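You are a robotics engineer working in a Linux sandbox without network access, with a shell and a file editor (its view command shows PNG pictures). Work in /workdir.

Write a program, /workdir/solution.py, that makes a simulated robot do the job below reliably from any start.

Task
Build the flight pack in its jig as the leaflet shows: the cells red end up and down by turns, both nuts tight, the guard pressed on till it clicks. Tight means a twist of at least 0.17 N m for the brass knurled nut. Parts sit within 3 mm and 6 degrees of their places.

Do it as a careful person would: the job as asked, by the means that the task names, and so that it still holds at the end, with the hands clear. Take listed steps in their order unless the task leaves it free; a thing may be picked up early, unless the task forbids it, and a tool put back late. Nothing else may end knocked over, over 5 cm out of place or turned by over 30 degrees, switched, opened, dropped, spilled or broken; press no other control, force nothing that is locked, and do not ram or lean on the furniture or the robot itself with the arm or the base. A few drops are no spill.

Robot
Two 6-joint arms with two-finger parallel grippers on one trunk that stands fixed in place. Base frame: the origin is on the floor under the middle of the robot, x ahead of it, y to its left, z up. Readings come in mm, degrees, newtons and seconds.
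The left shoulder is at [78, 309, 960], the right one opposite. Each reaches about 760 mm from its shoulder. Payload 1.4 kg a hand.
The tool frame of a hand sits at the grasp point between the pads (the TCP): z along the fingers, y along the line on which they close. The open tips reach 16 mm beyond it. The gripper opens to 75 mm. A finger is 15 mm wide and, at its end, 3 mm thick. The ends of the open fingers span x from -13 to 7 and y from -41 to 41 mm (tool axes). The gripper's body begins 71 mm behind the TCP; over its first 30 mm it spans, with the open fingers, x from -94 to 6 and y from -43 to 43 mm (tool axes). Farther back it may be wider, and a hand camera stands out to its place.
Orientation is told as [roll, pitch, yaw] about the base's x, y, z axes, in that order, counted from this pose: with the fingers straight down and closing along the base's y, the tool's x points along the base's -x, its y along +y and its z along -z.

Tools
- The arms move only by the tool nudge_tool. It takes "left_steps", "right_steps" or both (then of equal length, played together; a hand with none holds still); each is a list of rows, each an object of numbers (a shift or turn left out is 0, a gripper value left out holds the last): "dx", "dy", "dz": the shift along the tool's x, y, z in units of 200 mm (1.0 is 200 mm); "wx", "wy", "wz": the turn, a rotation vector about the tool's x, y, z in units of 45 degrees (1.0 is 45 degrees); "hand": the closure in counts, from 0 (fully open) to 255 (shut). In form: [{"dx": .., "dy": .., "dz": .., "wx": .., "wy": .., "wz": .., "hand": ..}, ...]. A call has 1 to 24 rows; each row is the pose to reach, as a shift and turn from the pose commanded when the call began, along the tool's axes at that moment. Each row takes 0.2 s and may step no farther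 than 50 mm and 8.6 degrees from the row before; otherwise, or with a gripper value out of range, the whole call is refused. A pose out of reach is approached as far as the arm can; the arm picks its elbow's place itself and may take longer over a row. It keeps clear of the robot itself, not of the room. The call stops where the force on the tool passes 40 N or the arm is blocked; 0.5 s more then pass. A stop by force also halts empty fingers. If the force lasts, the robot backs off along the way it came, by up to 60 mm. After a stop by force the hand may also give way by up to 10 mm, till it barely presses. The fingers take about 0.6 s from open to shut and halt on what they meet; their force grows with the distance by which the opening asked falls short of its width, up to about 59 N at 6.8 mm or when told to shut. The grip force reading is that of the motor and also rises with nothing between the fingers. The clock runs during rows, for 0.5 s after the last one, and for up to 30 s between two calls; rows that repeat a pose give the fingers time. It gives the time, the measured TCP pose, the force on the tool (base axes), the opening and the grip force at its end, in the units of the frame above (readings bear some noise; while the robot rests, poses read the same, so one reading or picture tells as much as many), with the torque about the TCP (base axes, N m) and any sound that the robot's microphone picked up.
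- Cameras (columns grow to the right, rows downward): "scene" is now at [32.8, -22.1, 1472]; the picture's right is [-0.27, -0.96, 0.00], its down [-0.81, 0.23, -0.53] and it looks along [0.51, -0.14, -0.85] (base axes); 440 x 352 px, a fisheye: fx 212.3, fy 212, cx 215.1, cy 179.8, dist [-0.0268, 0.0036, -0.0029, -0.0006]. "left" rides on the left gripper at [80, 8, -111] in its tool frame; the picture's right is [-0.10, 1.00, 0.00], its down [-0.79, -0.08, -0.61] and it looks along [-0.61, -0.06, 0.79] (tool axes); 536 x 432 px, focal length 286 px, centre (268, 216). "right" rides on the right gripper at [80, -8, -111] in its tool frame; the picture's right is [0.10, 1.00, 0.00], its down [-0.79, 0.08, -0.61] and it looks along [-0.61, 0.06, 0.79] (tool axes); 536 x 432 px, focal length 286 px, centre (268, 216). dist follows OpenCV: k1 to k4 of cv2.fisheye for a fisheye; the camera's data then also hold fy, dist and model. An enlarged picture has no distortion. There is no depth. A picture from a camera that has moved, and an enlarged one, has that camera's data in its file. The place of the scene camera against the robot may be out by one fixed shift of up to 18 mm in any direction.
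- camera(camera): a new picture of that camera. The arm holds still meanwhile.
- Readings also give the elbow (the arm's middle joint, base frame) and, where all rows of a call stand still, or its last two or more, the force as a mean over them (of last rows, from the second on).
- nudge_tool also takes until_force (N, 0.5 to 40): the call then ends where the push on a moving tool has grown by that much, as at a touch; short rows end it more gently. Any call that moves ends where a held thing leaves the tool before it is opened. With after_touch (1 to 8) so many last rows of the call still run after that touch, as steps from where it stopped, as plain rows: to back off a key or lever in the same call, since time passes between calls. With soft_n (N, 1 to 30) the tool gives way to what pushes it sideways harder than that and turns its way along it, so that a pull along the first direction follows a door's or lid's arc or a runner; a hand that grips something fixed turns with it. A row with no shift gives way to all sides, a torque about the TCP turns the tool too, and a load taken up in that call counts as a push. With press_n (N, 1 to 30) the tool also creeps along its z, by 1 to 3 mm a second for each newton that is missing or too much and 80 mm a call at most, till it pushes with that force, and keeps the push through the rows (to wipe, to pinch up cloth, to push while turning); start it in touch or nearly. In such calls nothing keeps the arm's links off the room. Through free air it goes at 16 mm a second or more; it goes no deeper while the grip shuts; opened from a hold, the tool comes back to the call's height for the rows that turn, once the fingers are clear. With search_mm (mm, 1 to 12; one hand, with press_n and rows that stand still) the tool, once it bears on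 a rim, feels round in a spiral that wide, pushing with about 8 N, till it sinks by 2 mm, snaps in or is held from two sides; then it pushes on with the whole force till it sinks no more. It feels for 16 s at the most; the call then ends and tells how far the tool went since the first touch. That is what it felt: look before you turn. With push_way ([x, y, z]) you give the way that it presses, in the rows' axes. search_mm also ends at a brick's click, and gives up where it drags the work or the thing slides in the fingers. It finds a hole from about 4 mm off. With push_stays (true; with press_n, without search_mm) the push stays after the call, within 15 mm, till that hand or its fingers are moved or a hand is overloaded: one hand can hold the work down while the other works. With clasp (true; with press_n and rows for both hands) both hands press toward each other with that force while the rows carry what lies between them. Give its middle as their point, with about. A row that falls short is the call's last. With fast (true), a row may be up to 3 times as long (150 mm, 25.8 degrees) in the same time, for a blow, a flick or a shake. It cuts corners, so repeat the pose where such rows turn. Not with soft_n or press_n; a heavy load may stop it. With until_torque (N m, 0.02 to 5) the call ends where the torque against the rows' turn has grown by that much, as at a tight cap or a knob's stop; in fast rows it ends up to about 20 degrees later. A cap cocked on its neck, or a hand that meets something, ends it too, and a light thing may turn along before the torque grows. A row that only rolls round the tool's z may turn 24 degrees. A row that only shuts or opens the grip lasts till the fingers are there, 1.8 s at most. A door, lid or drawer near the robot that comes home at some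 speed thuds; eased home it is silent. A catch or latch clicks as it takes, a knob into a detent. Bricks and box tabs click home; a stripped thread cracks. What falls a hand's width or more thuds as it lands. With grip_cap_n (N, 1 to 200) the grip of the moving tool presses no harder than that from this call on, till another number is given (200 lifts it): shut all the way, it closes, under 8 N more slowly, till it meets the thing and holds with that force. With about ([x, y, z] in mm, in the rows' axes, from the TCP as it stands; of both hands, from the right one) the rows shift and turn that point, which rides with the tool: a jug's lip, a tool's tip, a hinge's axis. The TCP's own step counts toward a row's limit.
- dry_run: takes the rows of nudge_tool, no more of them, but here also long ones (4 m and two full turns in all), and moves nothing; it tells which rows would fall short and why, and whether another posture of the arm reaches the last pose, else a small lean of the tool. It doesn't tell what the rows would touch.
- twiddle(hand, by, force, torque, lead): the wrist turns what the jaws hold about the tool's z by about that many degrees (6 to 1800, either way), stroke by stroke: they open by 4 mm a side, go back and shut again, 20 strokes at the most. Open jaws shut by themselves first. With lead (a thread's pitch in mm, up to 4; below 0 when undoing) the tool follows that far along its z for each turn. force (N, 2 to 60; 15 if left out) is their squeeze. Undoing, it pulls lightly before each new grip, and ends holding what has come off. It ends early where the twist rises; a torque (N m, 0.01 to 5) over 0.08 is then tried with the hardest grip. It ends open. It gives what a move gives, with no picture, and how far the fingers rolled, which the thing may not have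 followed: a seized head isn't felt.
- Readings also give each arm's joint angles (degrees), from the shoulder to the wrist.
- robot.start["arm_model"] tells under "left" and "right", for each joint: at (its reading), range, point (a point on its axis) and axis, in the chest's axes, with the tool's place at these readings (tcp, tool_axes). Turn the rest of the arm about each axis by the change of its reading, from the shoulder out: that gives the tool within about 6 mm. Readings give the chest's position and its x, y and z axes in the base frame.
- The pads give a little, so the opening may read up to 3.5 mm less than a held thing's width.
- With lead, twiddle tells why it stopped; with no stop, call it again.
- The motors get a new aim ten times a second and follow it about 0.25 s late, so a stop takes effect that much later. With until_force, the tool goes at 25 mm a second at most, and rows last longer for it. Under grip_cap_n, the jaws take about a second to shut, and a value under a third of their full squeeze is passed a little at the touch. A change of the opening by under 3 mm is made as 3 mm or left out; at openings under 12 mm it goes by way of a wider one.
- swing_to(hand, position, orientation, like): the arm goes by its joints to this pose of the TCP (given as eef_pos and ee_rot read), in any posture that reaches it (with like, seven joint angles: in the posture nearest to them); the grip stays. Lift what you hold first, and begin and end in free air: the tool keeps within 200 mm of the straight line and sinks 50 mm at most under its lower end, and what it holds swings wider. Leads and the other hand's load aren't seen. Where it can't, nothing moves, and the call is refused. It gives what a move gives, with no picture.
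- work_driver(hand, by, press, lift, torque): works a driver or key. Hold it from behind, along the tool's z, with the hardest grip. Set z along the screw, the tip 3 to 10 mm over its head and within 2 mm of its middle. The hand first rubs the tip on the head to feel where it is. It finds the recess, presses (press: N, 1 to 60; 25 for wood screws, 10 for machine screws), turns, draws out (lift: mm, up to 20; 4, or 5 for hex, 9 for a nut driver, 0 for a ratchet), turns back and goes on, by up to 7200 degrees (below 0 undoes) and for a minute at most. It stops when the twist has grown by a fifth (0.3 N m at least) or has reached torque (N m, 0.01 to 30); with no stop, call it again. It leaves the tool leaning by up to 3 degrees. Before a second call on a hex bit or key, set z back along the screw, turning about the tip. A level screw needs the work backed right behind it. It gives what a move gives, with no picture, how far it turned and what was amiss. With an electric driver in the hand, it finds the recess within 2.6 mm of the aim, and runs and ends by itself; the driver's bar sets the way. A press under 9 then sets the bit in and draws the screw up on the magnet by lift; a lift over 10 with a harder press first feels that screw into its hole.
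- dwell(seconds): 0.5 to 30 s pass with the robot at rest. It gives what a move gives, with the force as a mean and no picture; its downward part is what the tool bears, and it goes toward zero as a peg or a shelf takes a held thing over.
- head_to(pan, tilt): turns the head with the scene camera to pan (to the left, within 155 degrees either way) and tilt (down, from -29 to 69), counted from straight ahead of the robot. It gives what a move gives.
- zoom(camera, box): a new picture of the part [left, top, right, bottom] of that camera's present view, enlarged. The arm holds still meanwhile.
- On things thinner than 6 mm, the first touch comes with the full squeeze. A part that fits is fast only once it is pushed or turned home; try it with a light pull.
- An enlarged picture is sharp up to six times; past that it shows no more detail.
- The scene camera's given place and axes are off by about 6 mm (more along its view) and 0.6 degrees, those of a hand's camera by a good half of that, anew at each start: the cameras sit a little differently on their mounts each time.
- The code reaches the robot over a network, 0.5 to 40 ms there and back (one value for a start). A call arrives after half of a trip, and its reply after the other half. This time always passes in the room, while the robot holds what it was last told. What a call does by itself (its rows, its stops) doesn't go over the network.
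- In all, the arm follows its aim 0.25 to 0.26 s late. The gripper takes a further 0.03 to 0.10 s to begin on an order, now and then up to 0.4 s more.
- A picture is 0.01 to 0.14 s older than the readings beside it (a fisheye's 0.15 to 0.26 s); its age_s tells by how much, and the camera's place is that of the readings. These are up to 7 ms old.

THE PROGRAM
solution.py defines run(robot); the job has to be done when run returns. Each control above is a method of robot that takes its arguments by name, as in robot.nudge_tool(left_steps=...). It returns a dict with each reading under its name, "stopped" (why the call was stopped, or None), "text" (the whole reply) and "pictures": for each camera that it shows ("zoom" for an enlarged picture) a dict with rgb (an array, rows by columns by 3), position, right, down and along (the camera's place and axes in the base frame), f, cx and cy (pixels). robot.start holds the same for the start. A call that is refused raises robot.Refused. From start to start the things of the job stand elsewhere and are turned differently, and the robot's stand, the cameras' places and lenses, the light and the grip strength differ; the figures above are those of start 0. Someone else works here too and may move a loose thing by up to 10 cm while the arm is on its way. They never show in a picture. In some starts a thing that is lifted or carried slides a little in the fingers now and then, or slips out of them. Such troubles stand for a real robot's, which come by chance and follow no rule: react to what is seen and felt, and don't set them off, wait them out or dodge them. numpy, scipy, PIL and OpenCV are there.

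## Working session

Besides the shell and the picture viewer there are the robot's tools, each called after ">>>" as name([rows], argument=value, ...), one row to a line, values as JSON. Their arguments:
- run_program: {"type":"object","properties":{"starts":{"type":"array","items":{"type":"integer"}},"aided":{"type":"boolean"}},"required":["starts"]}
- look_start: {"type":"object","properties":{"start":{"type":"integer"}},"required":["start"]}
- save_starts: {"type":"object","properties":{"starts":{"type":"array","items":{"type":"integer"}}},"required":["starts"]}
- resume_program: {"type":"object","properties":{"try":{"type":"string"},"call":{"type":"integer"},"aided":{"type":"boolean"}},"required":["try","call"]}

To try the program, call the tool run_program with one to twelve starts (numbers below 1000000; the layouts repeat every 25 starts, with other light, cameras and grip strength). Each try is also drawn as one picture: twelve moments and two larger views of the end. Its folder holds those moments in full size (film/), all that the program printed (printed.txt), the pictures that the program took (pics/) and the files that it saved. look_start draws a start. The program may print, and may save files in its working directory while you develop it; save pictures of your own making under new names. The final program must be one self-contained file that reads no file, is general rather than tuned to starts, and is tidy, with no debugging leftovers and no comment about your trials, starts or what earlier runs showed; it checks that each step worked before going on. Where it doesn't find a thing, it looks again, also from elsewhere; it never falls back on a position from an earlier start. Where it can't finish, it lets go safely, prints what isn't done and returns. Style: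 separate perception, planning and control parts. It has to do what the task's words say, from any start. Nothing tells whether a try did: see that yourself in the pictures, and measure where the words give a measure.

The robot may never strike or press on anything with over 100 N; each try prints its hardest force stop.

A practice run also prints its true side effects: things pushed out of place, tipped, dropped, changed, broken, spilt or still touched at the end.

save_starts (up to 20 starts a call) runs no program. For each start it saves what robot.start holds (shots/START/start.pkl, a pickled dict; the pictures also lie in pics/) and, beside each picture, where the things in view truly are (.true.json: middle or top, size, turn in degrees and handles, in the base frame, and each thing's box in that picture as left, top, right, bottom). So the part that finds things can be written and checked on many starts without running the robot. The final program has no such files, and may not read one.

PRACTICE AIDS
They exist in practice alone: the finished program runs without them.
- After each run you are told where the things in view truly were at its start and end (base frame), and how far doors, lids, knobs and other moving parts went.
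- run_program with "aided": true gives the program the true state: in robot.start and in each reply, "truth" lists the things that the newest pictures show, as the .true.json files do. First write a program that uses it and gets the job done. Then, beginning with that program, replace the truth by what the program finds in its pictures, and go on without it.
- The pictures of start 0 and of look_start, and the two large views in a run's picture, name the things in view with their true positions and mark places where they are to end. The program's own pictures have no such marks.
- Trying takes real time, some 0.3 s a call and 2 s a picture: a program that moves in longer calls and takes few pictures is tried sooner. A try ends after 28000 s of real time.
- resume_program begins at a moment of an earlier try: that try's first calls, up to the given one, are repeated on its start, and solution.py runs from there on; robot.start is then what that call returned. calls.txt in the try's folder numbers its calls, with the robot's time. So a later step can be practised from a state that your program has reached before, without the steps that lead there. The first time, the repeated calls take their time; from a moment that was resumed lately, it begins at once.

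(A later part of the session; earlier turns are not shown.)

```bash
cd /workdir; cat src/a_base.py src/b_shapes.py src/c_colours.py src/d_parts.py
```

```text
"""Builds the flight pack in its jig.

The file has four parts: geometry (poses, shapes of the parts), perception (finding the parts and
fitting their shapes to the pictures), planning (reach, clearance, grasps) and control (the arms
and the assembly steps). Lengths are in mm, angles in radians unless a name says degrees.
"""
import itertools

import cv2
import numpy as np
from scipy.linalg import block_diag
from scipy.optimize import linprog
from scipy.spatial import ConvexHull
from scipy.spatial.transform import Rotation

cv2.setNumThreads(1)

# ======================================================================================
# Geometry
# ======================================================================================

DEG = np.pi / 180
UP = np.array([0.0, 0.0, 1.0])
FINGERS_DOWN = np.diag([-1.0, 1.0, -1.0])


def unit(v):
    v = np.asarray(v, float)
    return v / np.maximum(np.linalg.norm(v, axis=-1, keepdims=True), 1e-12)


def rot(vector):
    return Rotation.from_rotvec(vector).as_matrix()


def rotvec(matrix):
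    return Rotation.from_matrix(matrix).as_rotvec()


def pose(position=(0, 0, 0), axes=None):
    out = np.eye(4)
    out[:3, 3] = position
    if axes is not None:
        out[:3, :3] = axes
    return out


def flat_pose(x, y, z, yaw=0.0):
    return pose((x, y, z), rot(UP * yaw))


def inverse(t):
    return pose(-t[:3, :3].T @ t[:3, 3], t[:3, :3].T)


def apply(t, points):
    return np.asarray(points, float) @ t[:3, :3].T + t[:3, 3]


def shifted(t, shift):
    return pose(t[:3, 3] + shift, t[:3, :3])


def nudged(t, twist):
    """The pose after a small shift and turn along its own axes."""
    return t @ pose(twist[:3], rot(twist[3:]))


def twist_between(a, b):
    d = inverse(a) @ b
    return np.r_[d[:3, 3], rotvec(d[:3, :3])]


def displaced(tool, error):
    """A pose shifted, and turned about its own origin, along the base axes."""
    return pose(tool[:3, 3] + error[:3], rot(error[3:]) @ tool[:3, :3])


def displacement(a, b):
    return np.r_[b[:3, 3] - a[:3, 3], rotvec(b[:3, :3] @ a[:3, :3].T)]


def blend(a, b, share):
    turn = rotvec(a[:3, :3].T @ b[:3, :3])
    return pose(a[:3, 3] + share * (b[:3, 3] - a[:3, 3]), a[:3, :3] @ rot(turn * share))


def yaw_of(t):
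    return np.arctan2(t[1, 0], t[0, 0])


def tilt_of(t):
    return np.arccos(np.clip(t[2, 2], -1, 1))


def wrap(angle, period=2 * np.pi):
    return (angle + period / 2) % period - period / 2


def orthonormal(matrix):
    u, _, vt = np.linalg.svd(matrix)
    return u @ vt


def spread(shift, turn_deg):
    """Standard deviations of a pose along its own axes."""
    return np.r_[np.broadcast_to(shift, 3), np.broadcast_to(turn_deg, 3) * DEG].astype(float)


class Frame:
    """A pose that may ride on another frame."""

    def __init__(self, local, parent=None):
        self.local = local
        self.parent = parent

    @property
    def world(self):
        return self.local if self.parent is None else self.parent.world @ self.local

    def chain(self):
        return [self] + (self.parent.chain() if self.parent else [])

    def attach(self, parent):
        world = self.world
        self.parent = parent
        self.local = world if parent is None else inverse(parent.world) @ world


class Prism:
    """An upright box (half sizes hx, hy, corner radius r) or cylinder (radius r alone)."""

    def __init__(self, material, z0, z1, x=0.0, y=0.0, hx=None, hy=None, r=0.0, rims='tb', sides=True):
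        self.material, self.z0, self.z1, self.x, self.y, self.r = material, z0, z1, x, y, r
        self.round = hx is None
        self.hx, self.hy = (r, r) if self.round else (hx, hy)
        self.rims, self.sides = rims, sides

    def outline(self, step):
        """Points and tangents along the outline, without the rounded corners of a box."""
        if self.round:
            count = max(12, int(round(2 * np.pi * self.r / step / 4)) * 4)
            a = (np.arange(count) + 0.5) * 2 * np.pi / count
            return self.r * np.c_[np.cos(a), np.sin(a)] + (self.x, self.y), np.c_[-np.sin(a), np.cos(a)]
        points, tangents = [], []
        for axis, half, other in ((0, self.hx, self.hy), (1, self.hy, self.hx)):
            along = stations(self.r - half, half - self.r, step)
            for side in (-other, other):
                p = np.c_[along, np.full(len(along), side)]
                points.append(p if axis == 0 else p[:, ::-1])
                tangents.append(np.tile(np.eye(2)[axis], (len(along), 1)))
        return np.vstack(points) + (self.x, self.y), np.vstack(tangents)

    def skin(self, step):
        """Points spread over the surface."""
        x, y, z = (np.linspace(low, high, int((high - low) / step) + 2)
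                   for low, high in ((-self.hx, self.hx), (-self.hy, self.hy), (self.z0, self.z1)))
        if self.round:
            rim, face = self.outline(step)[0], np.array(box_points(x, y))
            face = face[np.hypot(*face.T) < self.r]
        else:
            rim = np.array(box_points(x, y[[0, -1]]) + box_points(x[[0, -1]], y)) + (self.x, self.y)
            face = np.array(box_points(x[1:-1], y[1:-1])).reshape(-1, 2)
        rings = [(rim, height) for height in z] + [(face + (self.x, self.y), height) for height in z[[0, -1]]]
        return np.vstack([np.c_[xy, np.full(len(xy), height)] for xy, height in rings])

    def uprights(self):
        """Centres of the upright roundings, whose silhouettes depend on the view."""
        if self.round:
            return [(self.x, self.y, 0, 0)]
        return [(self.x + i * (self.hx - self.r), self.y + j * (self.hy - self.r), i, j)
                for i in (-1, 1) for j in (-1, 1)]


def box_points(*spans):
    return list(itertools.product(*spans))


def stations(low, high, step):
    """Evenly spread positions between two ends; short stretches get them closer together."""
    length = high - low
    if length < 0.8:
        return np.zeros(0)
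    count = int(round(max(length / (2 * step), min(length / step * 1.4, 8), 1)))
    return low + length * (np.arange(count) + 0.5) / count


def prism_table(prisms):
    return np.array([[p.x, p.y, p.hx, p.hy, p.z0, p.z1, p.round] for p in prisms], float).reshape(-1, 7)


def slab(origin, inverse_dir, low, high):
    a, b = (low - origin) * inverse_dir, (high - origin) * inverse_dir
    return np.minimum(a, b), np.maximum(a, b)


def prism_spans(table, origin, dirs):
    """Where rays enter and leave each prism, and through which face (0 x, 1 y, 2 end)."""
    x, y, hx, hy, z0, z1, is_round = table.T
    dx, dy, dz = dirs.T[:, :, None]
    x_in, x_out = slab(origin[0], 1 / dx, x - hx, x + hx)
    y_in, y_out = slab(origin[1], 1 / dy, y - hy, y + hy)
    k = is_round > 0
    if k.any():
        ox, oy = origin[0] - x[k], origin[1] - y[k]
        a, b = dx * dx + dy * dy, dx * ox + dy * oy
        disc = b * b - a * (ox * ox + oy * oy - hx[k] ** 2)
        root = np.where(disc > 0, np.sqrt(np.abs(disc)), -1.0)
        x_in[:, k], x_out[:, k] = (-b - root) / a, (-b + root) / a
        y_in[:, k], y_out[:, k] = -np.inf, np.inf
    z_in, z_out = slab(origin[2], 1 / dz, z0, z1)
    t_in = np.maximum(np.maximum(x_in, y_in), z_in)
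    t_out = np.minimum(np.minimum(x_out, y_out), z_out)
    return t_in, t_out, 2 * (t_in == z_in) + (t_in == y_in), 2 * (t_out == z_out) + (t_out == y_out)


class Shape:
    """Solid prisms; the holes pierce the first of them, the marks are painted on."""

    def __init__(self, solids, holes=(), marks=(), step=2.5):
        self.solids, self.holes, self.marks = list(solids), list(holes), list(marks)
        drawn = self.solids + self.marks
        self.table, self.hole_table = prism_table(drawn), prism_table(self.holes)
        self.materials = np.array([MATERIALS.index(p.material) for p in drawn])
        t = self.table
        self.low = np.r_[(t[:, :2] - t[:, 2:4]).min(0), t[:, 4].min()]
        self.high = np.r_[(t[:, :2] + t[:, 2:4]).max(0), t[:, 5].max()]
        self.corners = np.array(box_points(*zip(self.low, self.high)))
        points, tangents, self.upright = [], [], []
        for p in drawn + self.holes:
            xy, tangent = p.outline(step)
            for z in [z for z, rim in ((p.z1, 't'), (p.z0, 'b')) if rim in p.rims]:
                points.append(np.c_[xy, np.full(len(xy), z)])
                tangents.append(np.c_[tangent, np.zeros(len(xy))])
            if p.sides:
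                self.upright += [(*u, p.r, z) for u in p.uprights() for z in stations(p.z0, p.z1, step)]
        self.points, self.tangents = np.vstack(points), np.vstack(tangents)
        self.upright = np.array(self.upright).reshape(-1, 6)
        self.skin = np.vstack([p.skin(max(step, 4.0)) for p in self.solids])
        self.centre = (self.low + self.high) / 2

    def edges(self, eye):
        """Points and tangents of the edges for an eye at that place; the last item tells which count."""
        x, y, i, j, r, z = np.tile(self.upright, (2, 1)).T
        side = np.repeat([1, -1], len(self.upright))
        dx, dy = eye[0] - x, eye[1] - y
        a = np.arctan2(dy, dx) + side * np.arccos(np.clip(r / np.maximum(np.hypot(dx, dy), 1e-6), 0, 1))
        outer = (np.cos(a) * i >= 0) & (np.sin(a) * j >= 0)
        points = np.vstack([self.points, np.c_[x + r * np.cos(a), y + r * np.sin(a), z]])
        tangents = np.vstack([self.tangents, np.tile(UP, (len(x), 1))])
        return points, tangents, np.r_[np.ones(len(self.points), bool), outer]

    def cast(self, origin, dirs):
        """Distance, material, face number and flatness of the first surface along each ray."""
        t_in, t_out, face, _ = prism_spans(self.table, origin, dirs)
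        rows = np.arange(len(dirs))
        if self.holes:
            h_in, h_out, _, h_face = prism_spans(self.hole_table, origin, dirs)
            inside = (h_in <= t_in[:, :1] + 0.01) & (t_in[:, :1] < h_out)
            which, through = inside.argmax(1), inside.any(1)
            t_in[:, 0] = np.where(through, h_out[rows, which], t_in[:, 0])
            face[:, 0] = np.where(through, h_face[rows, which] + 4, face[:, 0])
        t_in[(t_in >= t_out - 0.005) | (t_in < 0)] = np.inf
        first = t_in.argmin(1)
        face = face[rows, first]
        return t_in[rows, first], self.materials[first], first * 8 + face, face % 4 >= 2


class Hull:
    """A convex piece of the gripper; its edges are those of its silhouette."""

    def __init__(self, points, step=1.5):
        self.corners = np.array(points, float)
        hull = ConvexHull(self.corners)
        self.planes = np.unique(hull.equations.round(5), axis=0)
        self.low, self.high = self.corners.min(0), self.corners.max(0)
        rows = []
        for i, j in itertools.combinations(range(len(points)), 2):
            faces = [k for k, face in enumerate(hull.simplices) if i in face and j in face]
            if len(faces) == 2:
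                a, b = self.corners[[i, j]]
                rows += [np.r_[a + unit(b - a) * s, unit(b - a), hull.equations[faces].ravel()]
                         for s in stations(0, np.linalg.norm(b - a), step)]
        self.points, self.tangents, self.face_a, self.face_b = np.split(np.array(rows), [3, 6, 10], axis=1)

    def edges(self, eye):
        return self.points, self.tangents, (self.face_a @ np.r_[eye, 1]) * (self.face_b @ np.r_[eye, 1]) < 0

    def cast(self, origin, dirs):
        slope = dirs @ self.planes[:, :3].T
        t = -(self.planes[:, :3] @ origin + self.planes[:, 3]) / np.where(slope == 0, 1e-12, slope)
        t_in = np.where(slope < 0, t, -np.inf).max(1)
        t_out = np.where(slope >= 0, t, np.inf).min(1)
        zeros = np.zeros(len(dirs), int)
        return np.where((t_in < t_out) & (t_in > 0), t_in, np.inf), zeros + MATERIALS.index('robot'), zeros, zeros > 0


class Body(Frame):
    def __init__(self, name, shape, local, parent=None):
        super().__init__(local, parent)
        self.name, self.shape = name, shape

    @property
    def centre(self):
        return apply(self.world, self.shape.centre)

    @property
    def outline(self):
        return apply(self.world, self.shape.corners)


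# Colour of each material on a level and on an upright face, in a picture where the table top reads 200.
COLOURS = dict(
    table=((200, 200, 200), (150, 150, 150)), robot=((24, 24, 24), (24, 24, 24)), black=((43, 45, 50), (19, 20, 21)),
    grey=((108, 114, 124), (50, 50, 52)), white=((190, 190, 190), (135, 137, 136)),
    steel=((148, 146, 143), (106, 105, 106)), wood=((184, 168, 132), (102, 89, 63)), red=((166, 34, 29), (104, 21, 18)),
    orange=((206, 98, 34), (105, 44, 13)), green=((32, 99, 42), (18, 55, 24)), yellow=((201, 169, 41), (132, 106, 12)),
    copper=((160, 118, 38), (100, 72, 24)), gold=((95, 72, 26), (70, 52, 20)), blue=((79, 98, 121), (40, 50, 63)),
    teal=((32, 118, 100), (30, 84, 69)), brass=((146, 104, 31), (122, 92, 34)))
MATERIALS = list(COLOURS)

POSTS = (-75.0, 75.0)
POCKETS = [(i - 2.5) * 21.5 for i in range(6)]
RACK_HOLES = box_points((-52.0, 0.0, 52.0), (-28.0, 28.0))
CONNECTOR_X = 26.0
POST_TOP = 93.0


def bar(material, height):
    return Prism(material, 0, height, hx=84, hy=13.5, r=3)


def post_holes(radius, height):
    return [Prism(None, 0, height, x=x, r=radius, sides=False) for x in POSTS]


def patch(material, z, **outline):
    return Prism(material, z - 0.1, z + 0.05, rims='t', sides=False, **outline)


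# Each shape has its long axis along x, its red end toward -x and its underside at z = 0.
SHAPES = dict(
    jig=Shape([Prism('grey', 5.5, 14.5, hx=94, hy=24, r=4), Prism('wood', 0, 5.5, hx=109.8, hy=34)],
              [Prism(None, 5.5, 14.5, hx=84.6, hy=14.1, sides=False)],
              [patch('red', 14.55, x=-90, hx=3.9, hy=20), Prism('red', 5.8, 14.1, x=-79, y=-24, hx=13, hy=0.1)]),
    rack=Shape([Prism('wood', 0, 19.6, hx=74, hy=48)],
               [Prism(None, 4, 19.6, x=x, y=y, r=10.1, rims='t', sides=False) for x, y in RACK_HOLES], step=4),
    stand=Shape([Prism('wood', 0, 3.4, hx=62, hy=20)] + [Prism('wood', 3.4, 13.4, x=x, hx=3.9, hy=17.9)
                                                         for x in (-50, 50)], step=4),
    shell=Shape([bar('black', 23.9)] + [Prism(m, 23.9, 54.5, x=x, r=4.45) for m, x in zip(('red', 'steel'), POSTS)]
                + [Prism('steel', 54.5, POST_TOP, x=x, r=2.5, rims='') for x in POSTS],
                [Prism(None, 4, 23.9, x=x, r=9.56, rims='t', sides=False) for x in POCKETS],
                [Prism(('red', 'white')[i % 2], 11.6, 22, x=x, y=y, hx=6.1, hy=0.1)
                 for i, x in enumerate(POCKETS) for y in (-13.5, 13.5)]
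                + [patch('gold', 4.05, x=x, r=4.9) for x in POCKETS]),
    cell=Shape([Prism('teal', 0, 52.7, r=9), Prism('red', 52.7, 63.9, r=9, rims='t'),
                Prism('steel', 63.9, 65, r=4.4, rims='t', sides=False)],
               marks=[Prism('steel', -0.05, 0.1, r=7.2, rims='b', sides=False)]),
    spacer=Shape([bar('orange', 9.8)],
                 [Prism(None, 0, 9.8, x=x, r=9.74, sides=False) for x in POCKETS] + post_holes(2.83, 9.8)),
    board=Shape([bar('green', 1.8), Prism('yellow', 1.8, 12, x=CONNECTOR_X, hx=10.5, hy=6.6, r=1.5, rims='b'),
                 Prism('yellow', 12, 19.4, x=CONNECTOR_X, hx=7.8, hy=4, r=1.5, rims='t')], post_holes(2.87, 1.8),
                [patch('copper', 1.8, x=x, y=-9.3, hx=17.1, hy=1.7) for x in (-43, 0, 43)]),
    cover=Shape([bar('blue', 9.7)],
                post_holes(2.72, 9.7) + [Prism(None, 0, 9.7, x=CONNECTOR_X, hx=11.64, hy=7.64, sides=False)]),
    nut=Shape([Prism('brass', 4.5, 12.5, r=11.5, rims='b'), Prism('brass', 4.5, 13, r=11, rims='t', sides=False),
               Prism('brass', 0, 4.5, r=6.5, rims='b', sides=False)], marks=[patch('black', 13, r=2.8)], step=1.2),
    guard=Shape([Prism('red', 0, 14.1, hx=10.4, hy=6.6, r=2)], step=1.5),
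    leaflet=Shape([Prism('table', 0, 290, y=5, hx=220, hy=5)], step=14))

# How many times a shape looks the same in a full turn about its z; 0 for a round one.
SYMMETRY = dict(jig=1, rack=2, stand=2, shell=1, cell=0, spacer=2, board=1, cover=1, nut=0, guard=2)


def resting(name, turn):
    """The pose of a shape that is turned over like that and lies on the plane z = 0, its middle over the origin."""
    shape, axes = SHAPES[name], rot(np.array(turn) * DEG)
    middle = axes @ shape.centre
    return pose((-middle[0], -middle[1], -(shape.corners @ axes.T)[:, 2].min()), axes)


UPRIGHT, OVER, SIDEWAYS = (0, 0, 0), (180, 0, 0), (90, 0, 0)
RESTS = dict(shell=[UPRIGHT], spacer=[UPRIGHT], board=[UPRIGHT], cover=[UPRIGHT], cell=[UPRIGHT, OVER, SIDEWAYS],
             nut=[UPRIGHT, SIDEWAYS], guard=[UPRIGHT, SIDEWAYS])


def finger_piece(sections, sign):
    """Sections give z, the front and back x, and the thickness at front and back."""
    return Hull([(x, sign * t, z) for z, front, back, thick, thin in sections
                 for x, t in ((front, 0), (front, thick), (back, 0), (back, thin))])


FINGER_SECTIONS = [(16, 6.2, -5.8, 2.7, 2.2), (-12.8, 7.8, -26.5, 6.4, 2.5), (-42, 8.6, -46, 17.7, 5),
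                   (-68, 9.3, -100, 27.8, 14)]
FINGER_HULLS = {sign: [finger_piece(FINGER_SECTIONS[k:k + 2], sign) for k in range(3)] for sign in (-1, 1)}
PALM_HULLS = [
    Hull(box_points((-96, 10), (-46, 46), (-105, -67))),
    Hull(box_points((-80, -8), (-36, 36), (-200, -105))),
    Hull([(x, y, z) for x, z in ((64, -92), (100, -120), (82, -146), (0, -130), (0, -110)) for y in (-30, 30)])]
```

```bash
cd /workdir; cat src/e_fit.py src/f_find.py
```

```text
# ======================================================================================
# Perception
# ======================================================================================

TABLE_Z = 740.0
DARK = 14.0
PALETTE = np.array(list(COLOURS.values()), np.float32)
TO_TONE = np.array([[0.3, 0.5, 0.2], [1, -1, 0], [-0.5, -0.5, 1]], np.float32)


def tone(rgb):
    """Logarithmic brightness and two colour ratios."""
    return np.log(np.maximum(rgb, 0) + DARK) @ TO_TONE.T


def likeness(seen, expected):
    """How well tones match, from 0 to 1; shade changes brightness and weakens colour."""
    colour = expected[..., 1:]
    strength = np.linalg.norm(colour, axis=-1)
    way = colour / np.maximum(strength, 1e-3)[..., None]
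    miss = seen[..., 1:] - colour
    along = (miss * way).sum(-1)
    across = (miss * miss).sum(-1) - along * along
    cost = (((seen[..., 0] - expected[..., 0]) / 0.55) ** 2 + (along / (0.13 + 0.28 * strength)) ** 2
            + across / (0.11 + 0.09 * strength) ** 2)
    return 1 / (1 + cost / 3) ** 2


def table_colour(rgb):
    """The commonest bright, nearly neutral colour of a picture."""
    pixels = rgb[::4, ::4].reshape(-1, 3).astype(np.float32)
    t = tone(pixels)
    keep = (t[:, 0] > np.percentile(t[:, 0], 60)) & (np.abs(t[:, 1]) < 0.3) & (np.abs(t[:, 2]) < 0.3)
    return np.median(pixels[keep], axis=0) if keep.sum() > 50 else np.full(3, 170.0, np.float32)


def camera_pose(picture):
    return pose(picture['position'], orthonormal(np.array([picture[k] for k in ('right', 'down', 'along')]).T))


class View:
    """A white-balanced picture and the frame of its camera."""

    def __init__(self, picture, camera):
        self.camera, self.f = camera, picture['f']
        self.centre = np.array([picture['cx'], picture['cy']]) - 0.5
        self.size = np.array(picture['rgb'].shape[1::-1])
        self.raw = picture['rgb']
        self.balance(table_colour(self.raw))

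    def balance(self, white):
        self.rgb = self.raw.astype(np.float32) * (200 / np.asarray(white, np.float32))

    def project(self, points):
        local = apply(inverse(self.camera.world), points)
        return self.centre + self.f * local[..., :2] / np.maximum(local[..., 2:], 1.0)

    def rays(self, pixels):
        flat = (pixels - self.centre) / self.f
        return unit(np.concatenate([flat, np.ones_like(flat[..., :1])], -1) @ self.camera.world[:3, :3].T)

    def at_height(self, pixels, z):
        eye, rays = self.camera.world[:3, 3], self.rays(np.asarray(pixels, float))
        return eye + rays * (z - eye[2]) / rays[..., 2:]

    def inside(self, pixels, border):
        return ((pixels > border) & (pixels < self.size - 1 - border)).all(-1)

    def sample(self, pixels, image=None):
        return cv2.remap(self.rgb if image is None else image, pixels.astype(np.float32), None, cv2.INTER_LINEAR,
                         borderMode=cv2.BORDER_REPLICATE)


def cast(bodies, eye, rays):
    """The first surface along each ray: distance, material, face, flatness and body number."""
    depth = np.where(rays[:, 2] < -0.01, (TABLE_Z - eye[2]) / np.minimum(rays[:, 2], -0.01), 1e4)
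    material, face = np.zeros(len(rays), int), np.zeros(len(rays), int)
    level, owner = np.ones(len(rays), bool), np.full(len(rays), -1)
    for number, body in enumerate(bodies):
        back = inverse(body.world)
        origin, dirs = apply(back, eye), rays @ back[:3, :3].T + 1e-9
        near, far = slab(origin, 1 / dirs, body.shape.low, body.shape.high)
        near, far = near.max(1), far.min(1)
        k = np.flatnonzero((near < far) & (near < depth) & (far > 0))
        if len(k):
            t, m, f, flat = body.shape.cast(origin, dirs[k])
            won = t < depth[k]
            k = k[won]
            depth[k], material[k], face[k], level[k] = t[won], m[won], f[won] + 1000 * (number + 1), flat[won]
            owner[k] = number
    return depth, material, face, level, owner


class Edges:
    """The visible edge points of some bodies in one view, with the colours expected on both sides."""

    def __init__(self, view, targets, bodies):
        self.view, self.targets = view, targets
        eye = view.camera.world[:3, 3]
        points, tangents, owner, index = [], [], [], []
        for number, body in enumerate(targets):
            p, t, counts = body.shape.edges(apply(inverse(body.world), eye))
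            points.append(apply(body.world, p[counts]))
            tangents.append(t[counts] @ body.world[:3, :3].T)
            owner.append(np.full(counts.sum(), number))
            index.append(np.flatnonzero(counts))
        self.points, tangents = np.vstack(points), np.vstack(tangents)
        self.owner, self.index = np.concatenate(owner), np.concatenate(index)
        self.pixels = view.project(self.points)
        along = view.project(self.points + tangents * 0.1) - self.pixels
        self.normals = unit(along)[:, ::-1] * (1, -1)
        self.length = np.linalg.norm(along, axis=1) * 10
        self.keep(view.inside(self.pixels, 4))
        distance = np.linalg.norm(self.points - eye, axis=1)
        self.keep(cast(bodies, eye, unit(self.points - eye))[0] > distance - 0.5)
        offsets = np.array([-2.6, -0.7, 0.7, 2.6])
        beside = self.pixels[:, None] + self.normals[:, None] * offsets[:, None]
        _, material, face, level, _ = (a.reshape(-1, 4) for a in cast(bodies, eye, view.rays(beside).reshape(-1, 3)))
        self.material, self.level = material[:, [0, 3]], level[:, [0, 3]]
        self.tones = tone(PALETTE[self.material, 1 - self.level])
        contrast = np.linalg.norm(self.tones[:, 1] - self.tones[:, 0], axis=1)
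        kind = material * 2 + level
        clean = (kind[:, 0] == kind[:, 1]) & (kind[:, 2] == kind[:, 3])
        crease = self.material[:, 0] == self.material[:, 1]
        self.weight = np.where(clean, 1, 0.15) * np.where(crease, 0.5, 1) * np.clip(self.length, 0.2, 1)
        by_robot = (self.material == MATERIALS.index('robot')).any(1)
        of_robot = np.array([isinstance(body.shape, Hull) for body in targets])[self.owner]
        self.keep((contrast > 0.12) & (face[:, 1] != face[:, 2]) & (of_robot | ~by_robot))

    def keep(self, mask):
        for name, value in list(vars(self).items()):
            if isinstance(value, np.ndarray):
                setattr(self, name, value[mask])

    def __len__(self):
        return len(self.points)

    def scores(self, before, after, tones):
        """How much a step between two tones looks like the expected edge, from 0 to 1."""
        step, wanted = after - before, tones[..., 1, :] - tones[..., 0, :]
        size = np.linalg.norm(step, axis=-1) + 1e-6
        cosine = (step * wanted).sum(-1) / (size * np.linalg.norm(wanted, axis=-1))
        a, b = likeness(before, tones[..., 0, :]), likeness(after, tones[..., 1, :])
        match = np.sqrt(np.maximum(a, b) * (0.1 + 0.9 * np.minimum(a, b)))
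        return match * np.clip(0.45 + 0.55 * cosine, 0.05, 1) * size / (size + 0.15)

    def search(self, reach):
        """Edge candidates along each normal: their offsets in pixels and their scores."""
        steps = np.arange(-reach - 4, reach + 4.01, 0.5)
        line = self.pixels[:, None] + self.normals[:, None] * steps[:, None]
        sideways = (self.normals[:, ::-1] * (1, -1))[:, None]
        rgb = sum(self.view.sample(line + sideways * k) for k in (-1.2, 0, 1.2)) / 3
        tones = tone(rgb)
        n = len(steps)
        before = (tones[:, 2:n - 14] + tones[:, 4:n - 12]) / 2
        after = (tones[:, 12:n - 4] + tones[:, 14:n - 2]) / 2
        slope = 2 * (rgb[:, 8:n - 6] - rgb[:, 6:n - 8]) + 2 * (rgb[:, 9:n - 5] - rgb[:, 5:n - 9]) \
            + (rgb[:, 10:n - 4] - rgb[:, 4:n - 10])
        slope = np.linalg.norm(slope, axis=-1)
        left, middle, right = slope[:, :-2], slope[:, 1:-1], slope[:, 2:]
        peak = (middle >= left) & (middle > right) & (middle > 18)
        score = np.where(peak, self.scores(before, after, self.tones[:, None]), 0)
        offset = steps[8:n - 8] + 0.25 * (right - left) / np.maximum(2 * middle - left - right, 1e-6)
        best = np.argsort(-score, axis=1)[:, :4]
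        self.score = np.take_along_axis(score, best, 1)
        self.offset = np.where(self.score > 0, np.take_along_axis(offset, best, 1), 1e3)

    def pull(self):
        """Pixels that each point moves along its normal for each mm of shift in the world."""
        camera = self.view.camera.world
        local = apply(inverse(camera), self.points)
        slant = (self.normals * local[:, :2]).sum(1) / local[:, 2]
        return (np.c_[self.normals, -slant] * self.view.f / local[:, 2:]) @ camera[:3, :3].T

    def jacobian(self, frames):
        pull = self.pull()
        out = np.zeros((len(self), 6 * len(frames)))
        for k, frame in enumerate(frames):
            sign = np.array([float(frame in body.chain()) for body in self.targets])[self.owner]
            sign -= frame in self.view.camera.chain()
            world = frame.world
            moment = np.cross(self.points - world[:3, 3], pull)
            out[:, 6 * k:6 * k + 6] = sign[:, None] * np.c_[pull @ world[:3, :3], moment @ world[:3, :3]]
        return out

    def choose(self, predicted, width):
        """The likeliest candidate of each point: its offset and the trust in it."""
        fit = self.score / (1 + ((self.offset - predicted[:, None]) / width) ** 2) ** 2
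        best = fit.argmax(1)[:, None]
        return np.take_along_axis(self.offset, best, 1)[:, 0], np.take_along_axis(fit, best, 1)[:, 0]

    def best_shift(self, reach):
        """The shift of all points in the picture, up to so many pixels, that suits the edges best."""
        stride = max(1.5, reach / 14)
        tones = tone(cv2.GaussianBlur(self.view.rgb, (0, 0), 0.5 * stride))
        k = np.linspace(0, len(self) - 1, min(len(self), 260)).astype(int)
        grid = np.arange(-reach, reach + 0.1, stride)
        shifts = np.stack(np.meshgrid(grid, grid), -1).reshape(-1, 2)
        spots, gap = self.pixels[k, None] + shifts, self.normals[k, None] * (1 + 0.6 * stride)
        score = self.scores(self.view.sample(spots - gap, tones), self.view.sample(spots + gap, tones),
                            self.tones[k, None])
        ways = (np.arctan2(*self.normals[k].T) // (np.pi / 4)).astype(int) % 4
        total = (1 / np.sqrt(np.bincount(ways)[ways])) @ score
        return shifts[np.argmax(total * (1 - 0.1 * (shifts ** 2).sum(1) / reach ** 2))]


class Fit:
    """Moves the free frames, within their spreads, till the bodies' edges lie on those in the views."""

    NOISE = 1.0

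    def __init__(self, views, targets, bodies, free):
        self.views, self.targets, self.bodies = views, targets, bodies
        self.frames = list(free)
        self.prior = [frame.local.copy() for frame in self.frames]
        self.stiffness = np.diag(1 / np.concatenate([free[frame] for frame in self.frames]) ** 2)
        self.information = self.stiffness
        self.edges = []

    def move(self, step):
        for k, frame in enumerate(self.frames):
            frame.local = nudged(frame.local, step[6 * k:6 * k + 6])

    def solve(self, jacobian, offset, weight):
        strain = np.concatenate([twist_between(p, f.local) for p, f in zip(self.prior, self.frames)])
        weighted = jacobian.T * (weight / self.NOISE ** 2)
        self.information = weighted @ jacobian + self.stiffness
        return np.linalg.solve(self.information, weighted @ offset - self.stiffness @ strain)

    def coarse(self, reach_mm, targets=None, views=None):
        """Brings the targets near their place in each view by a plain search in the picture."""
        rows, offsets = [], []
        for view in views or self.views:
            edges = Edges(view, targets or self.targets, self.bodies)
            if len(edges) > 12:
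                scale = np.median(np.linalg.norm(edges.pull(), axis=1))
                rows.append(edges.jacobian(self.frames))
                offsets.append(edges.normals @ edges.best_shift(min(reach_mm * scale, 120)))
        if rows:
            offset = np.concatenate(offsets)
            self.move(self.solve(np.vstack(rows), offset, np.full(len(offset), 2 / len(offset))))
        return self

    def refine(self, *reaches):
        """One round of edge search for each reach in pixels."""
        for reach in reaches:
            self.edges = [e for e in (Edges(view, self.targets, self.bodies) for view in self.views) if len(e)]
            if not self.edges:
                break
            for edges in self.edges:
                edges.search(reach)
            blocks = [edges.jacobian(self.frames) for edges in self.edges]
            jacobian, weight = np.vstack(blocks), np.concatenate([e.weight for e in self.edges])
            step = np.zeros(jacobian.shape[1])
            for width in np.geomspace(reach, max(0.9, reach / 6), 7):
                chosen = [e.choose(block @ step, width) for e, block in zip(self.edges, blocks)]
                offset, trust = (np.concatenate(c) for c in zip(*chosen))
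                step = self.solve(jacobian, offset, weight * trust / max(1, width / 2) ** 2)
            for edges, block in zip(self.edges, blocks):
                edges.found, edges.trust = edges.choose(block @ step, 1.5)
                edges.miss = edges.found - block @ step
            self.move(step)
        return self

    def support(self, body, views=None):
        """The share of a body's visible edge that was found where the fit has it, and its point count."""
        found = total = 0.0
        for edges in self.edges:
            if views is None or edges.view in views:
                mine = edges.owner == self.targets.index(body)
                found += edges.weight[mine] @ (edges.trust[mine] > 0.16)
                total += edges.weight[mine].sum()
        return found / max(total, 1e-6), total

    def covariance(self, frame):
        k = 6 * self.frames.index(frame)
        return np.linalg.inv(self.information)[k:k + 6, k:k + 6]


SORTED_MATERIALS = ('table', 'black', 'grey', 'wood', 'red', 'orange', 'green', 'yellow', 'blue', 'teal', 'brass')
LOOKALIKES = dict(brass=('wood', 'gold', 'copper', 'yellow', 'orange'), red=('orange',), blue=('grey',),
                  green=('teal',), teal=('green',), black=('grey',))


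def image_grid(view, stride):
    columns, rows = (np.arange(0, size, stride) + (stride - 1) / 2 for size in view.size // stride * stride)
    return np.stack(np.meshgrid(columns, rows), -1)


class Map:
    """Where each material shows in some views, as seen from above; what known bodies explain is left out."""

    CELL = 2.0

    def __init__(self, views, low, high):
        self.views = views
        self.xy = np.stack(np.meshgrid(*(np.arange(a, b, self.CELL) for a, b in zip(low, high)), indexing='ij'), -1)
        palette = tone(np.array([COLOURS[name][0] for name in SORTED_MATERIALS], np.float32))
        self.chances, self.layers = [], {}
        for view in views:
            chance = likeness(tone(view.sample(image_grid(view, 2)))[:, :, None], palette) ** 2
            self.chances.append(chance / (chance.sum(-1, keepdims=True) + 0.003))

    def explain(self, bodies):
        self.layers = {}
        for view, chance in zip(self.views, self.chances):
            rays = view.rays(image_grid(view, 2)).reshape(-1, 3)
            _, material, _, _, owner = cast(bodies, view.camera.world[:3, 3], rays)
            material = np.where(owner >= 0, material, -1).reshape(chance.shape[:2])
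            for k, name in enumerate(SORTED_MATERIALS):
                explained = np.isin(material, [MATERIALS.index(m) for m in (name, 'robot', *LOOKALIKES.get(name, ()))])
                chance[..., k] *= cv2.dilate(explained.astype(np.uint8), np.ones((3, 3))) == 0

    def dark_line(self, start, way, across, length, turns, slides):
        """The nearest marked dark line on the table from a start; it runs square to the way, give or take the turns."""
        along, lines = np.arange(-length / 2, length / 2, 6.0), []
        for turn, slide in itertools.product(turns, slides):
            axes = rot(UP * (way + turn))
            points = start + np.array(box_points(across, along + slide, [0])) @ axes.T
            light = np.full(len(points), np.nan)
            for view in self.views:
                pixels = view.project(points)
                seen = tone(view.sample(pixels.reshape(len(across), -1, 2)))[..., 0].ravel()
                light = np.where(view.inside(pixels, 0), seen, light)
            light = light.reshape(len(across), -1)
            dip = np.nan_to_num(np.clip(np.minimum(light[:-8], light[8:]) - light[4:-4], -0.05, 0.15)).mean(1)
            lines += [(d, a, pose(start + axes @ (a, slide, 0), axes)) for d, a in zip(dip, across[4:-4])]
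        strongest = max(line[0] for line in lines)
        nearest = min(a for d, a, _ in lines if d >= 0.6 * strongest)
        return max((line for line in lines if line[1] <= nearest + 8), key=lambda line: line[0])[2]

    def layer(self, name, height):
        if (name, height) not in self.layers:
            points = np.dstack([self.xy, np.full(self.xy.shape[:2], TABLE_Z + height)])
            out = np.zeros(self.xy.shape[:2], np.float32)
            for view, chance in zip(self.views, self.chances):
                pixels = view.project(points)
                plane = np.ascontiguousarray(chance[..., SORTED_MATERIALS.index(name)])
                out = np.maximum(out, view.sample((pixels - 0.5) / 2, plane) * view.inside(pixels, 0))
            self.layers[name, height] = out
        return self.layers[name, height]

    def stencils(self, shape, rest):
        """Weights for each material and height of a shape seen from above, with a margin that counts against it."""
        half = int(np.linalg.norm(apply(rest, shape.corners)[:, :2], axis=1).max() / self.CELL) + 5
        line = np.arange(-half, half + 1) * self.CELL
        spots = np.stack(np.meshgrid(line, line, [0.0], indexing='ij'), -1).reshape(-1, 3)
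        eye, back = UP * 5000, inverse(rest)
        depth, material, _, _ = shape.cast(apply(back, eye), unit(spots - eye) @ back[:3, :3].T + 1e-9)
        hit = np.isfinite(depth).reshape(len(line), -1)
        height = np.round((5000 - np.minimum(depth, 5000)) / 5).reshape(hit.shape) * 5
        masks = {}
        for name in SORTED_MATERIALS:
            mine = hit & (material.reshape(hit.shape) == MATERIALS.index(name))
            for z in np.unique(height[mine]):
                if (mine & (height == z)).sum() >= min(10, hit.sum() / 4):
                    masks[name, z] = (mine & (height == z)).astype(np.float32)
        total = sum(np.sqrt(mask.sum()) for mask in masks.values())
        out = {key: mask / np.sqrt(mask.sum()) / total for key, mask in masks.items()}
        main = max(masks, key=lambda key: masks[key].sum())
        margin = (cv2.dilate(masks[main], np.ones((7, 7))) > 0) & (cv2.dilate(masks[main], np.ones((3, 3))) == 0)
        margin &= ~hit | (material.reshape(hit.shape) != MATERIALS.index(main[0]))
        out[main] = out[main] - 0.6 * margin / max(margin.sum(), 1)
        return out

    def candidates(self, shape, rest, yaws, count):
        """The likeliest places of a shape that rests in that way, with their scores."""
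        stencils = self.stencils(shape, rest)
        best, best_yaw = np.full(self.xy.shape[:2], -1.0), np.zeros(self.xy.shape[:2])
        for yaw in yaws:
            score = 0
            for key, stencil in stencils.items():
                middle = (len(stencil) - 1) / 2
                turn = cv2.getRotationMatrix2D((middle, middle), yaw / DEG, 1)
                turned = cv2.warpAffine(stencil.astype(np.float32), turn, stencil.shape)
                score = score + cv2.filter2D(self.layer(*key), -1, turned, borderType=cv2.BORDER_CONSTANT)
            best_yaw[score > best] = yaw
            best = np.maximum(best, score)
        found = []
        for _ in range(count):
            at = np.unravel_index(best.argmax(), best.shape)
            if best[at] < 0.08:
                break
            found.append((best[at], flat_pose(*self.xy[at], TABLE_Z, best_yaw[at]) @ rest))
            best[np.linalg.norm(self.xy - self.xy[at], axis=-1) < 14] = -1
        return found


def agreement(body, views, bodies):
    """How well the colours inside a body's outline match it, from 0 to 1; each material has a say."""
    match, materials = [], []
    for view in views:
        corners = view.project(body.outline)
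        low, high = np.maximum(corners.min(0), 0), np.minimum(corners.max(0), view.size - 1)
        if (high - low).min() > 3:
            stride = max(1.0, np.sqrt(np.prod(high - low) / 5000))
            grid = np.stack(np.meshgrid(*(np.arange(a, b, stride) for a, b in zip(low, high))), -1)
            _, material, _, level, owner = cast(bodies, view.camera.world[:3, 3], view.rays(grid).reshape(-1, 3))
            expected = PALETTE[material, 1 - level]
            mine = owner == bodies.index(body)
            match.append(likeness(tone(view.sample(grid)).reshape(-1, 3), tone(expected))[mine])
            materials.append(material[mine])
    if not sum(map(len, match)):
        return 0.0
    match, materials = np.concatenate(match), np.concatenate(materials)
    return float(np.average(match, weights=np.bincount(materials)[materials] ** -0.5))
```

```bash
cd /workdir; cat src/g_scene.py src/h_kin.py
```

```text
FLAT = spread((6, 6, 0.01), (0.01, 0.01, 6))
PROPPED = spread((6, 6, 0.5), (3, 4, 6))
LOOSE_PARTS = ('shell', 'board', 'spacer', 'cover', 'nut', 'nut', 'guard')


class Trouble(Exception):
    """A step did not work out as planned."""


def fisheye_pixels(picture, directions):
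    """Where directions in a fisheye camera's axes show in its picture."""
    across = np.hypot(directions[:, 0], directions[:, 1])
    angle = np.arctan2(across, directions[:, 2])
    radius = angle * (1 + sum(k * angle ** (2 * i + 2) for i, k in enumerate(picture['dist'])))
    flat = directions[:, :2] * (radius / np.maximum(across, 1e-9))[:, None]
    return flat * (picture['f'], picture['fy']) + (picture['cx'], picture['cy'])


def zoom_box(pixels, size, least):
    """A box of the picture's proportions round some pixels, at least that wide and inside the picture."""
    size = np.asarray(size, float)
    low, high = np.clip(pixels.min(0), 0, size), np.clip(pixels.max(0), 0, size)
    half = size / 2 * min(1, max(((high - low) / size).max(), least / size[0]))
    middle = np.clip((low + high) / 2, half, size - half)
    return [int(v) for v in np.r_[middle - half, middle + half]]


class Scene:
    """What is known of the things on the table, and the head camera that looks at them."""

    TILT_DEG = 58

    def __init__(self, robot):
        self.robot = robot
        self.bodies, self.walls, self.leaflet = [], [], None
        self.lens = self.head = self.camera = self.white = None

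    def named(self, name):
        return [body for body in self.bodies if body.name == name]

    def aim_head(self):
        self.robot.head_to(pan=0, tilt=self.TILT_DEG)
        self.robot.dwell(seconds=1)
        self.lens = self.robot.camera(camera='scene')['pictures']['scene']
        given = camera_pose(self.lens)
        self.head = Frame(pose(given[:3, 3]))
        self.camera = Frame(pose(axes=given[:3, :3]), self.head)

    def view(self, points, least=74):
        """An enlarged picture from the head that holds these points."""
        pixels = fisheye_pixels(self.lens, apply(inverse(self.camera.world), points))
        box = zoom_box(pixels, self.lens['rgb'].shape[1::-1], least)
        view = View(self.robot.zoom(camera='scene', box=box)['pictures']['zoom'], self.camera)
        if self.white is not None:
            view.balance(self.white)
        return view

    def overview(self):
        """Enlarged pictures of the whole table."""
        views = [self.view(np.array(box_points((340, 740), (y - 170, y + 170), [TABLE_Z]))) for y in (-330, 0, 330)]
        return views, Map(views, (300, -600), (770, 600))

    def find(self, name, chart, rests=(UPRIGHT,), others=()):
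        """The best supported new body of that kind on a map, or None."""
        shape, turns = SHAPES[name], SYMMETRY[name]
        best, best_quality = None, 0.25
        for rest in rests:
            step = 5 if shape.high[0] > 30 else 12
            yaws = np.arange(0, 360 / max(turns, 1) if turns or rest == SIDEWAYS else 1, step) * DEG
            candidates = chart.candidates(shape, resting(name, rest), yaws, 3)
            for score, place in candidates:
                if score < 0.7 * candidates[0][0]:
                    break
                body = Body(name, shape, place)
                if name == 'board':
                    self.raise_to(body, 14)
                quality = self.settle(body, chart.views, self.bodies + [*others, body],
                                      PROPPED if name == 'board' else FLAT)
                if quality > best_quality:
                    best, best_quality = body, quality
        return best

    def raise_to(self, body, height):
        """Slides a body along the head camera's line of sight till its origin is at that height."""
        ray = body.local[:3, 3] - self.camera.world[:3, 3]
        body.local = shifted(body.local, ray * (TABLE_Z + height - body.local[2, 3]) / ray[2])

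    def drape(self, board):
        """Lays the board on whatever is under it."""
        others = np.vstack([apply(b.world, b.shape.skin) for b in self.bodies if b is not board])
        for _ in range(3):
            flat = flat_pose(*board.local[:2, 3], TABLE_Z, yaw_of(board.local))
            under = apply(inverse(flat), others)
            under = np.vstack([under[(np.abs(under) < (84, 15, 26)).all(1)], board.shape.corners * (1, 1, 0)])
            x_slope, y_slope, height = linprog([6, 0, 1], -np.c_[under[:, :2], np.ones(len(under))], -under[:, 2],
                                               bounds=[(-0.25, 0.25), (-0.1, 0.1), (0, None)]).x
            board.local = pose(board.local[:3, 3], flat[:3, :3] @ rot(np.arctan([y_slope, -x_slope, 0])))
            self.raise_to(board, height)

    def settle(self, body, views, bodies, freedom=FLAT):
        """Fits one body to the views and tells how well it is borne out, from 0 to 1."""
        stand = Frame(pose(body.centre, rot(UP * yaw_of(body.world))))
        body.attach(stand)
        fit = Fit(views, [body], bodies, {stand: freedom}).coarse(14).refine(8, 5, 3, 2)
        body.attach(None)
        share, count = fit.support(body)
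        return share * min(1, count / 20) * agreement(body, views, bodies)

    def fill_rack(self, views):
        """A cell for each hole of the rack that shows one, the right way up."""
        rack, = self.named('rack')
        cells = [Body('cell', SHAPES['cell'], rack.world @ pose((x, y, 4))) for x, y in RACK_HOLES]
        self.bodies += cells
        for cell, (x, y) in zip(cells, RACK_HOLES):
            options = [rack.world @ pose((x, y, 4)) @ resting('cell', rest) for rest in (UPRIGHT, OVER)]
            scores = []
            for cell.local in options:
                scores.append(agreement(cell, views, self.bodies))
            cell.local = options[int(np.argmax(scores))]
            if max(scores) < 0.2:
                self.bodies.remove(cell)

    def survey(self):
        """Finds the fixtures, the parts and the edges of the room, and corrects the head camera's height and tilt."""
        views, chart = self.overview()
        for name in ('jig', 'rack', 'stand') + LOOSE_PARTS:
            body = self.find(name, chart)
            if body is None and name in ('jig', 'rack'):
                raise Trouble(f'the {name} was not found')
            if body is not None:
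                before = len(self.bodies)
                self.bodies.append(body)
                if name == 'rack':
                    self.fill_rack(views)
                chart.explain(self.bodies[before:])
        for board in self.named('board'):
            self.drape(board)
        self.adjust(views)
        self.find_room(chart)
        return views

    def adjust(self, views):
        rack, = self.named('rack')
        free = {self.head: spread((0.01, 0.01, 12), (0.6, 0.6, 0.01))}
        for body in self.bodies:
            if body.name == 'cell':
                body.attach(rack)
            else:
                free[body] = (PROPPED if body.local[2, 3] > TABLE_Z + 0.5 else FLAT) * (3, 3, 1, 1, 1, 1)
        Fit(views, self.bodies, self.bodies, free).refine(5, 3, 2, 2)
        for cell in self.named('cell'):
            cell.attach(None)

    def find_room(self, chart):
        """The walls of the corner and the leaflet show as dark lines where they meet the table."""
        jig = self.named('jig')[0].world[:3, 3]
        self.walls = [chart.dark_line(jig, way * DEG, np.arange(280, 500, 2.5), 260, [0], [way * 6.5])
                      for way in (-45, 45)]
        foot = chart.dark_line(jig, 0, np.arange(90, 240, 2.0), 430, np.arange(-6, 6.1) * DEG, np.arange(-40, 41, 10))
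        self.leaflet = Body('leaflet', SHAPES['leaflet'], foot @ flat_pose(0, 0, 0, -90 * DEG))


# ======================================================================================
# Planning
# ======================================================================================

MOVING_JOINTS = [0, 1, 3, 4, 5, 6]


def skew(v):
    return np.array([[0, -v[2], v[1]], [v[2], 0, -v[0]], [-v[1], v[0], 0]])


class Kinematics:
    """Forward and inverse kinematics of one arm, in the terms of its readings."""

    def __init__(self, start, side):
        model = start['arm_model'][side]
        chest = pose(start['chest position'], orthonormal(np.array(start['chest axes']).T))
        self.zero = np.array(model['at'])[MOVING_JOINTS] * DEG
        self.limits = np.array(model['range'])[MOVING_JOINTS] * DEG
        self.points = apply(chest, np.array(model['point'])[MOVING_JOINTS])
        self.axes = unit(np.array(model['axis'])[MOVING_JOINTS] @ chest[:3, :3].T)
        self.tool = chest @ pose(model['tcp'], orthonormal(np.array(model['tool_axes']).T))
        tool, points, axes = self.chain(np.array([0, 0, 90, 90, 90, 0]) * DEG)
        self.base = points[0]
        self.signs = np.sign([axes[0, 2], axes[4, 0], axes[5, 2]])
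        wrist = np.r_[points[5, :2], points[4, 2]]
        self.wrist = apply(inverse(tool), wrist)
        self.shoulder = np.array([points[1, 0] - self.base[0], points[1, 2]])
        self.upper = points[2, 2] - points[1, 2]
        fore = points[3] - points[2]
        self.fore, self.fore_angle = np.hypot(fore[0], fore[2]), np.arctan2(fore[0], fore[2])
        self.link = points[3, 2] - wrist[2]

    def chain(self, q):
        t, points, axes = np.eye(4), [], []
        for point, axis, angle in zip(self.points, self.axes, q - self.zero):
            points.append(apply(t, point))
            axes.append(t[:3, :3] @ axis)
            k = skew(axis)
            turn = np.eye(3) + np.sin(angle) * k + (1 - np.cos(angle)) * k @ k
            t = t @ pose(point - turn @ point, turn)
        return t @ self.tool, np.array(points), np.array(axes)

    def forward(self, q):
        return self.chain(q)[0]

    def jacobian(self, q):
        """Shift and turn of the tool along the base axes for each joint."""
        tool, points, axes = self.chain(q)
        return np.vstack([np.cross(axes, tool[:3, 3] - points).T, axes.T])

    def solve(self, tools):
        """Joint angles for one or many tool poses, and the angle left to the nearest limit."""
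        axes = tools[..., :3, :3]
        wrist = tools[..., :3, 3] + axes @ self.wrist
        dx, dy = wrist[..., 0] - self.base[0], wrist[..., 1] - self.base[1]
        swing = np.arctan2(dy, dx)
        m = axes @ FINGERS_DOWN
        c, s = np.cos(swing)[..., None], np.sin(swing)[..., None]
        row0, row1 = c * m[..., 0, :] + s * m[..., 1, :], c * m[..., 1, :] - s * m[..., 0, :]
        pitch = np.arctan2(row0[..., 2], m[..., 2, 2])
        side = np.arcsin(np.clip(-row1[..., 2], -1, 1))
        roll = np.arctan2(row1[..., 0], row1[..., 1])
        r = np.hypot(dx, dy) + self.link * np.sin(pitch) - self.shoulder[0]
        z = wrist[..., 2] + self.link * np.cos(pitch) - self.shoulder[1]
        cosine = (r * r + z * z - self.upper ** 2 - self.fore ** 2) / (2 * self.upper * self.fore)
        bend = np.arccos(np.clip(cosine, -1, 1))
        q2 = np.arctan2(r, z) - np.arctan2(self.fore * np.sin(bend), self.upper + self.fore * np.cos(bend))
        q3 = bend - self.fore_angle + np.pi / 2
        q = np.stack([self.signs[0] * swing, q2, q3, pitch + np.pi - q2 - q3, np.pi / 2 + self.signs[1] * side,
                      self.signs[2] * roll], -1)
        room = np.minimum(q - self.limits[:, 0], self.limits[:, 1] - q).min(-1)
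        return q, np.minimum(room, np.where(cosine < 1, (bend - 14 * DEG) / 2, 1 - cosine - 7 * DEG))

    def exact(self, tool):
        q = self.solve(tool)[0]
        for _ in range(2):
            at = self.forward(q)
            miss = np.r_[tool[:3, 3] - at[:3, 3], 200 * rotvec(tool[:3, :3] @ at[:3, :3].T)]
            j = self.jacobian(q) * np.repeat([1, 200], 3)[:, None]
            q = q + np.linalg.solve(j.T @ j + 20 * np.eye(6), j.T @ miss)
        return q



    def fused(self, angles, tool):
        """The posture that suits both the rounded joint readings and the rounded pose reading."""
        scale = 1 / spread(0.1, 0.04)
        j = self.jacobian(angles) * scale[:, None]
        miss = displacement(self.forward(angles), tool) * scale
        return angles + np.linalg.solve(j.T @ j + np.eye(6) / (0.04 * DEG) ** 2, j.T @ miss)
```

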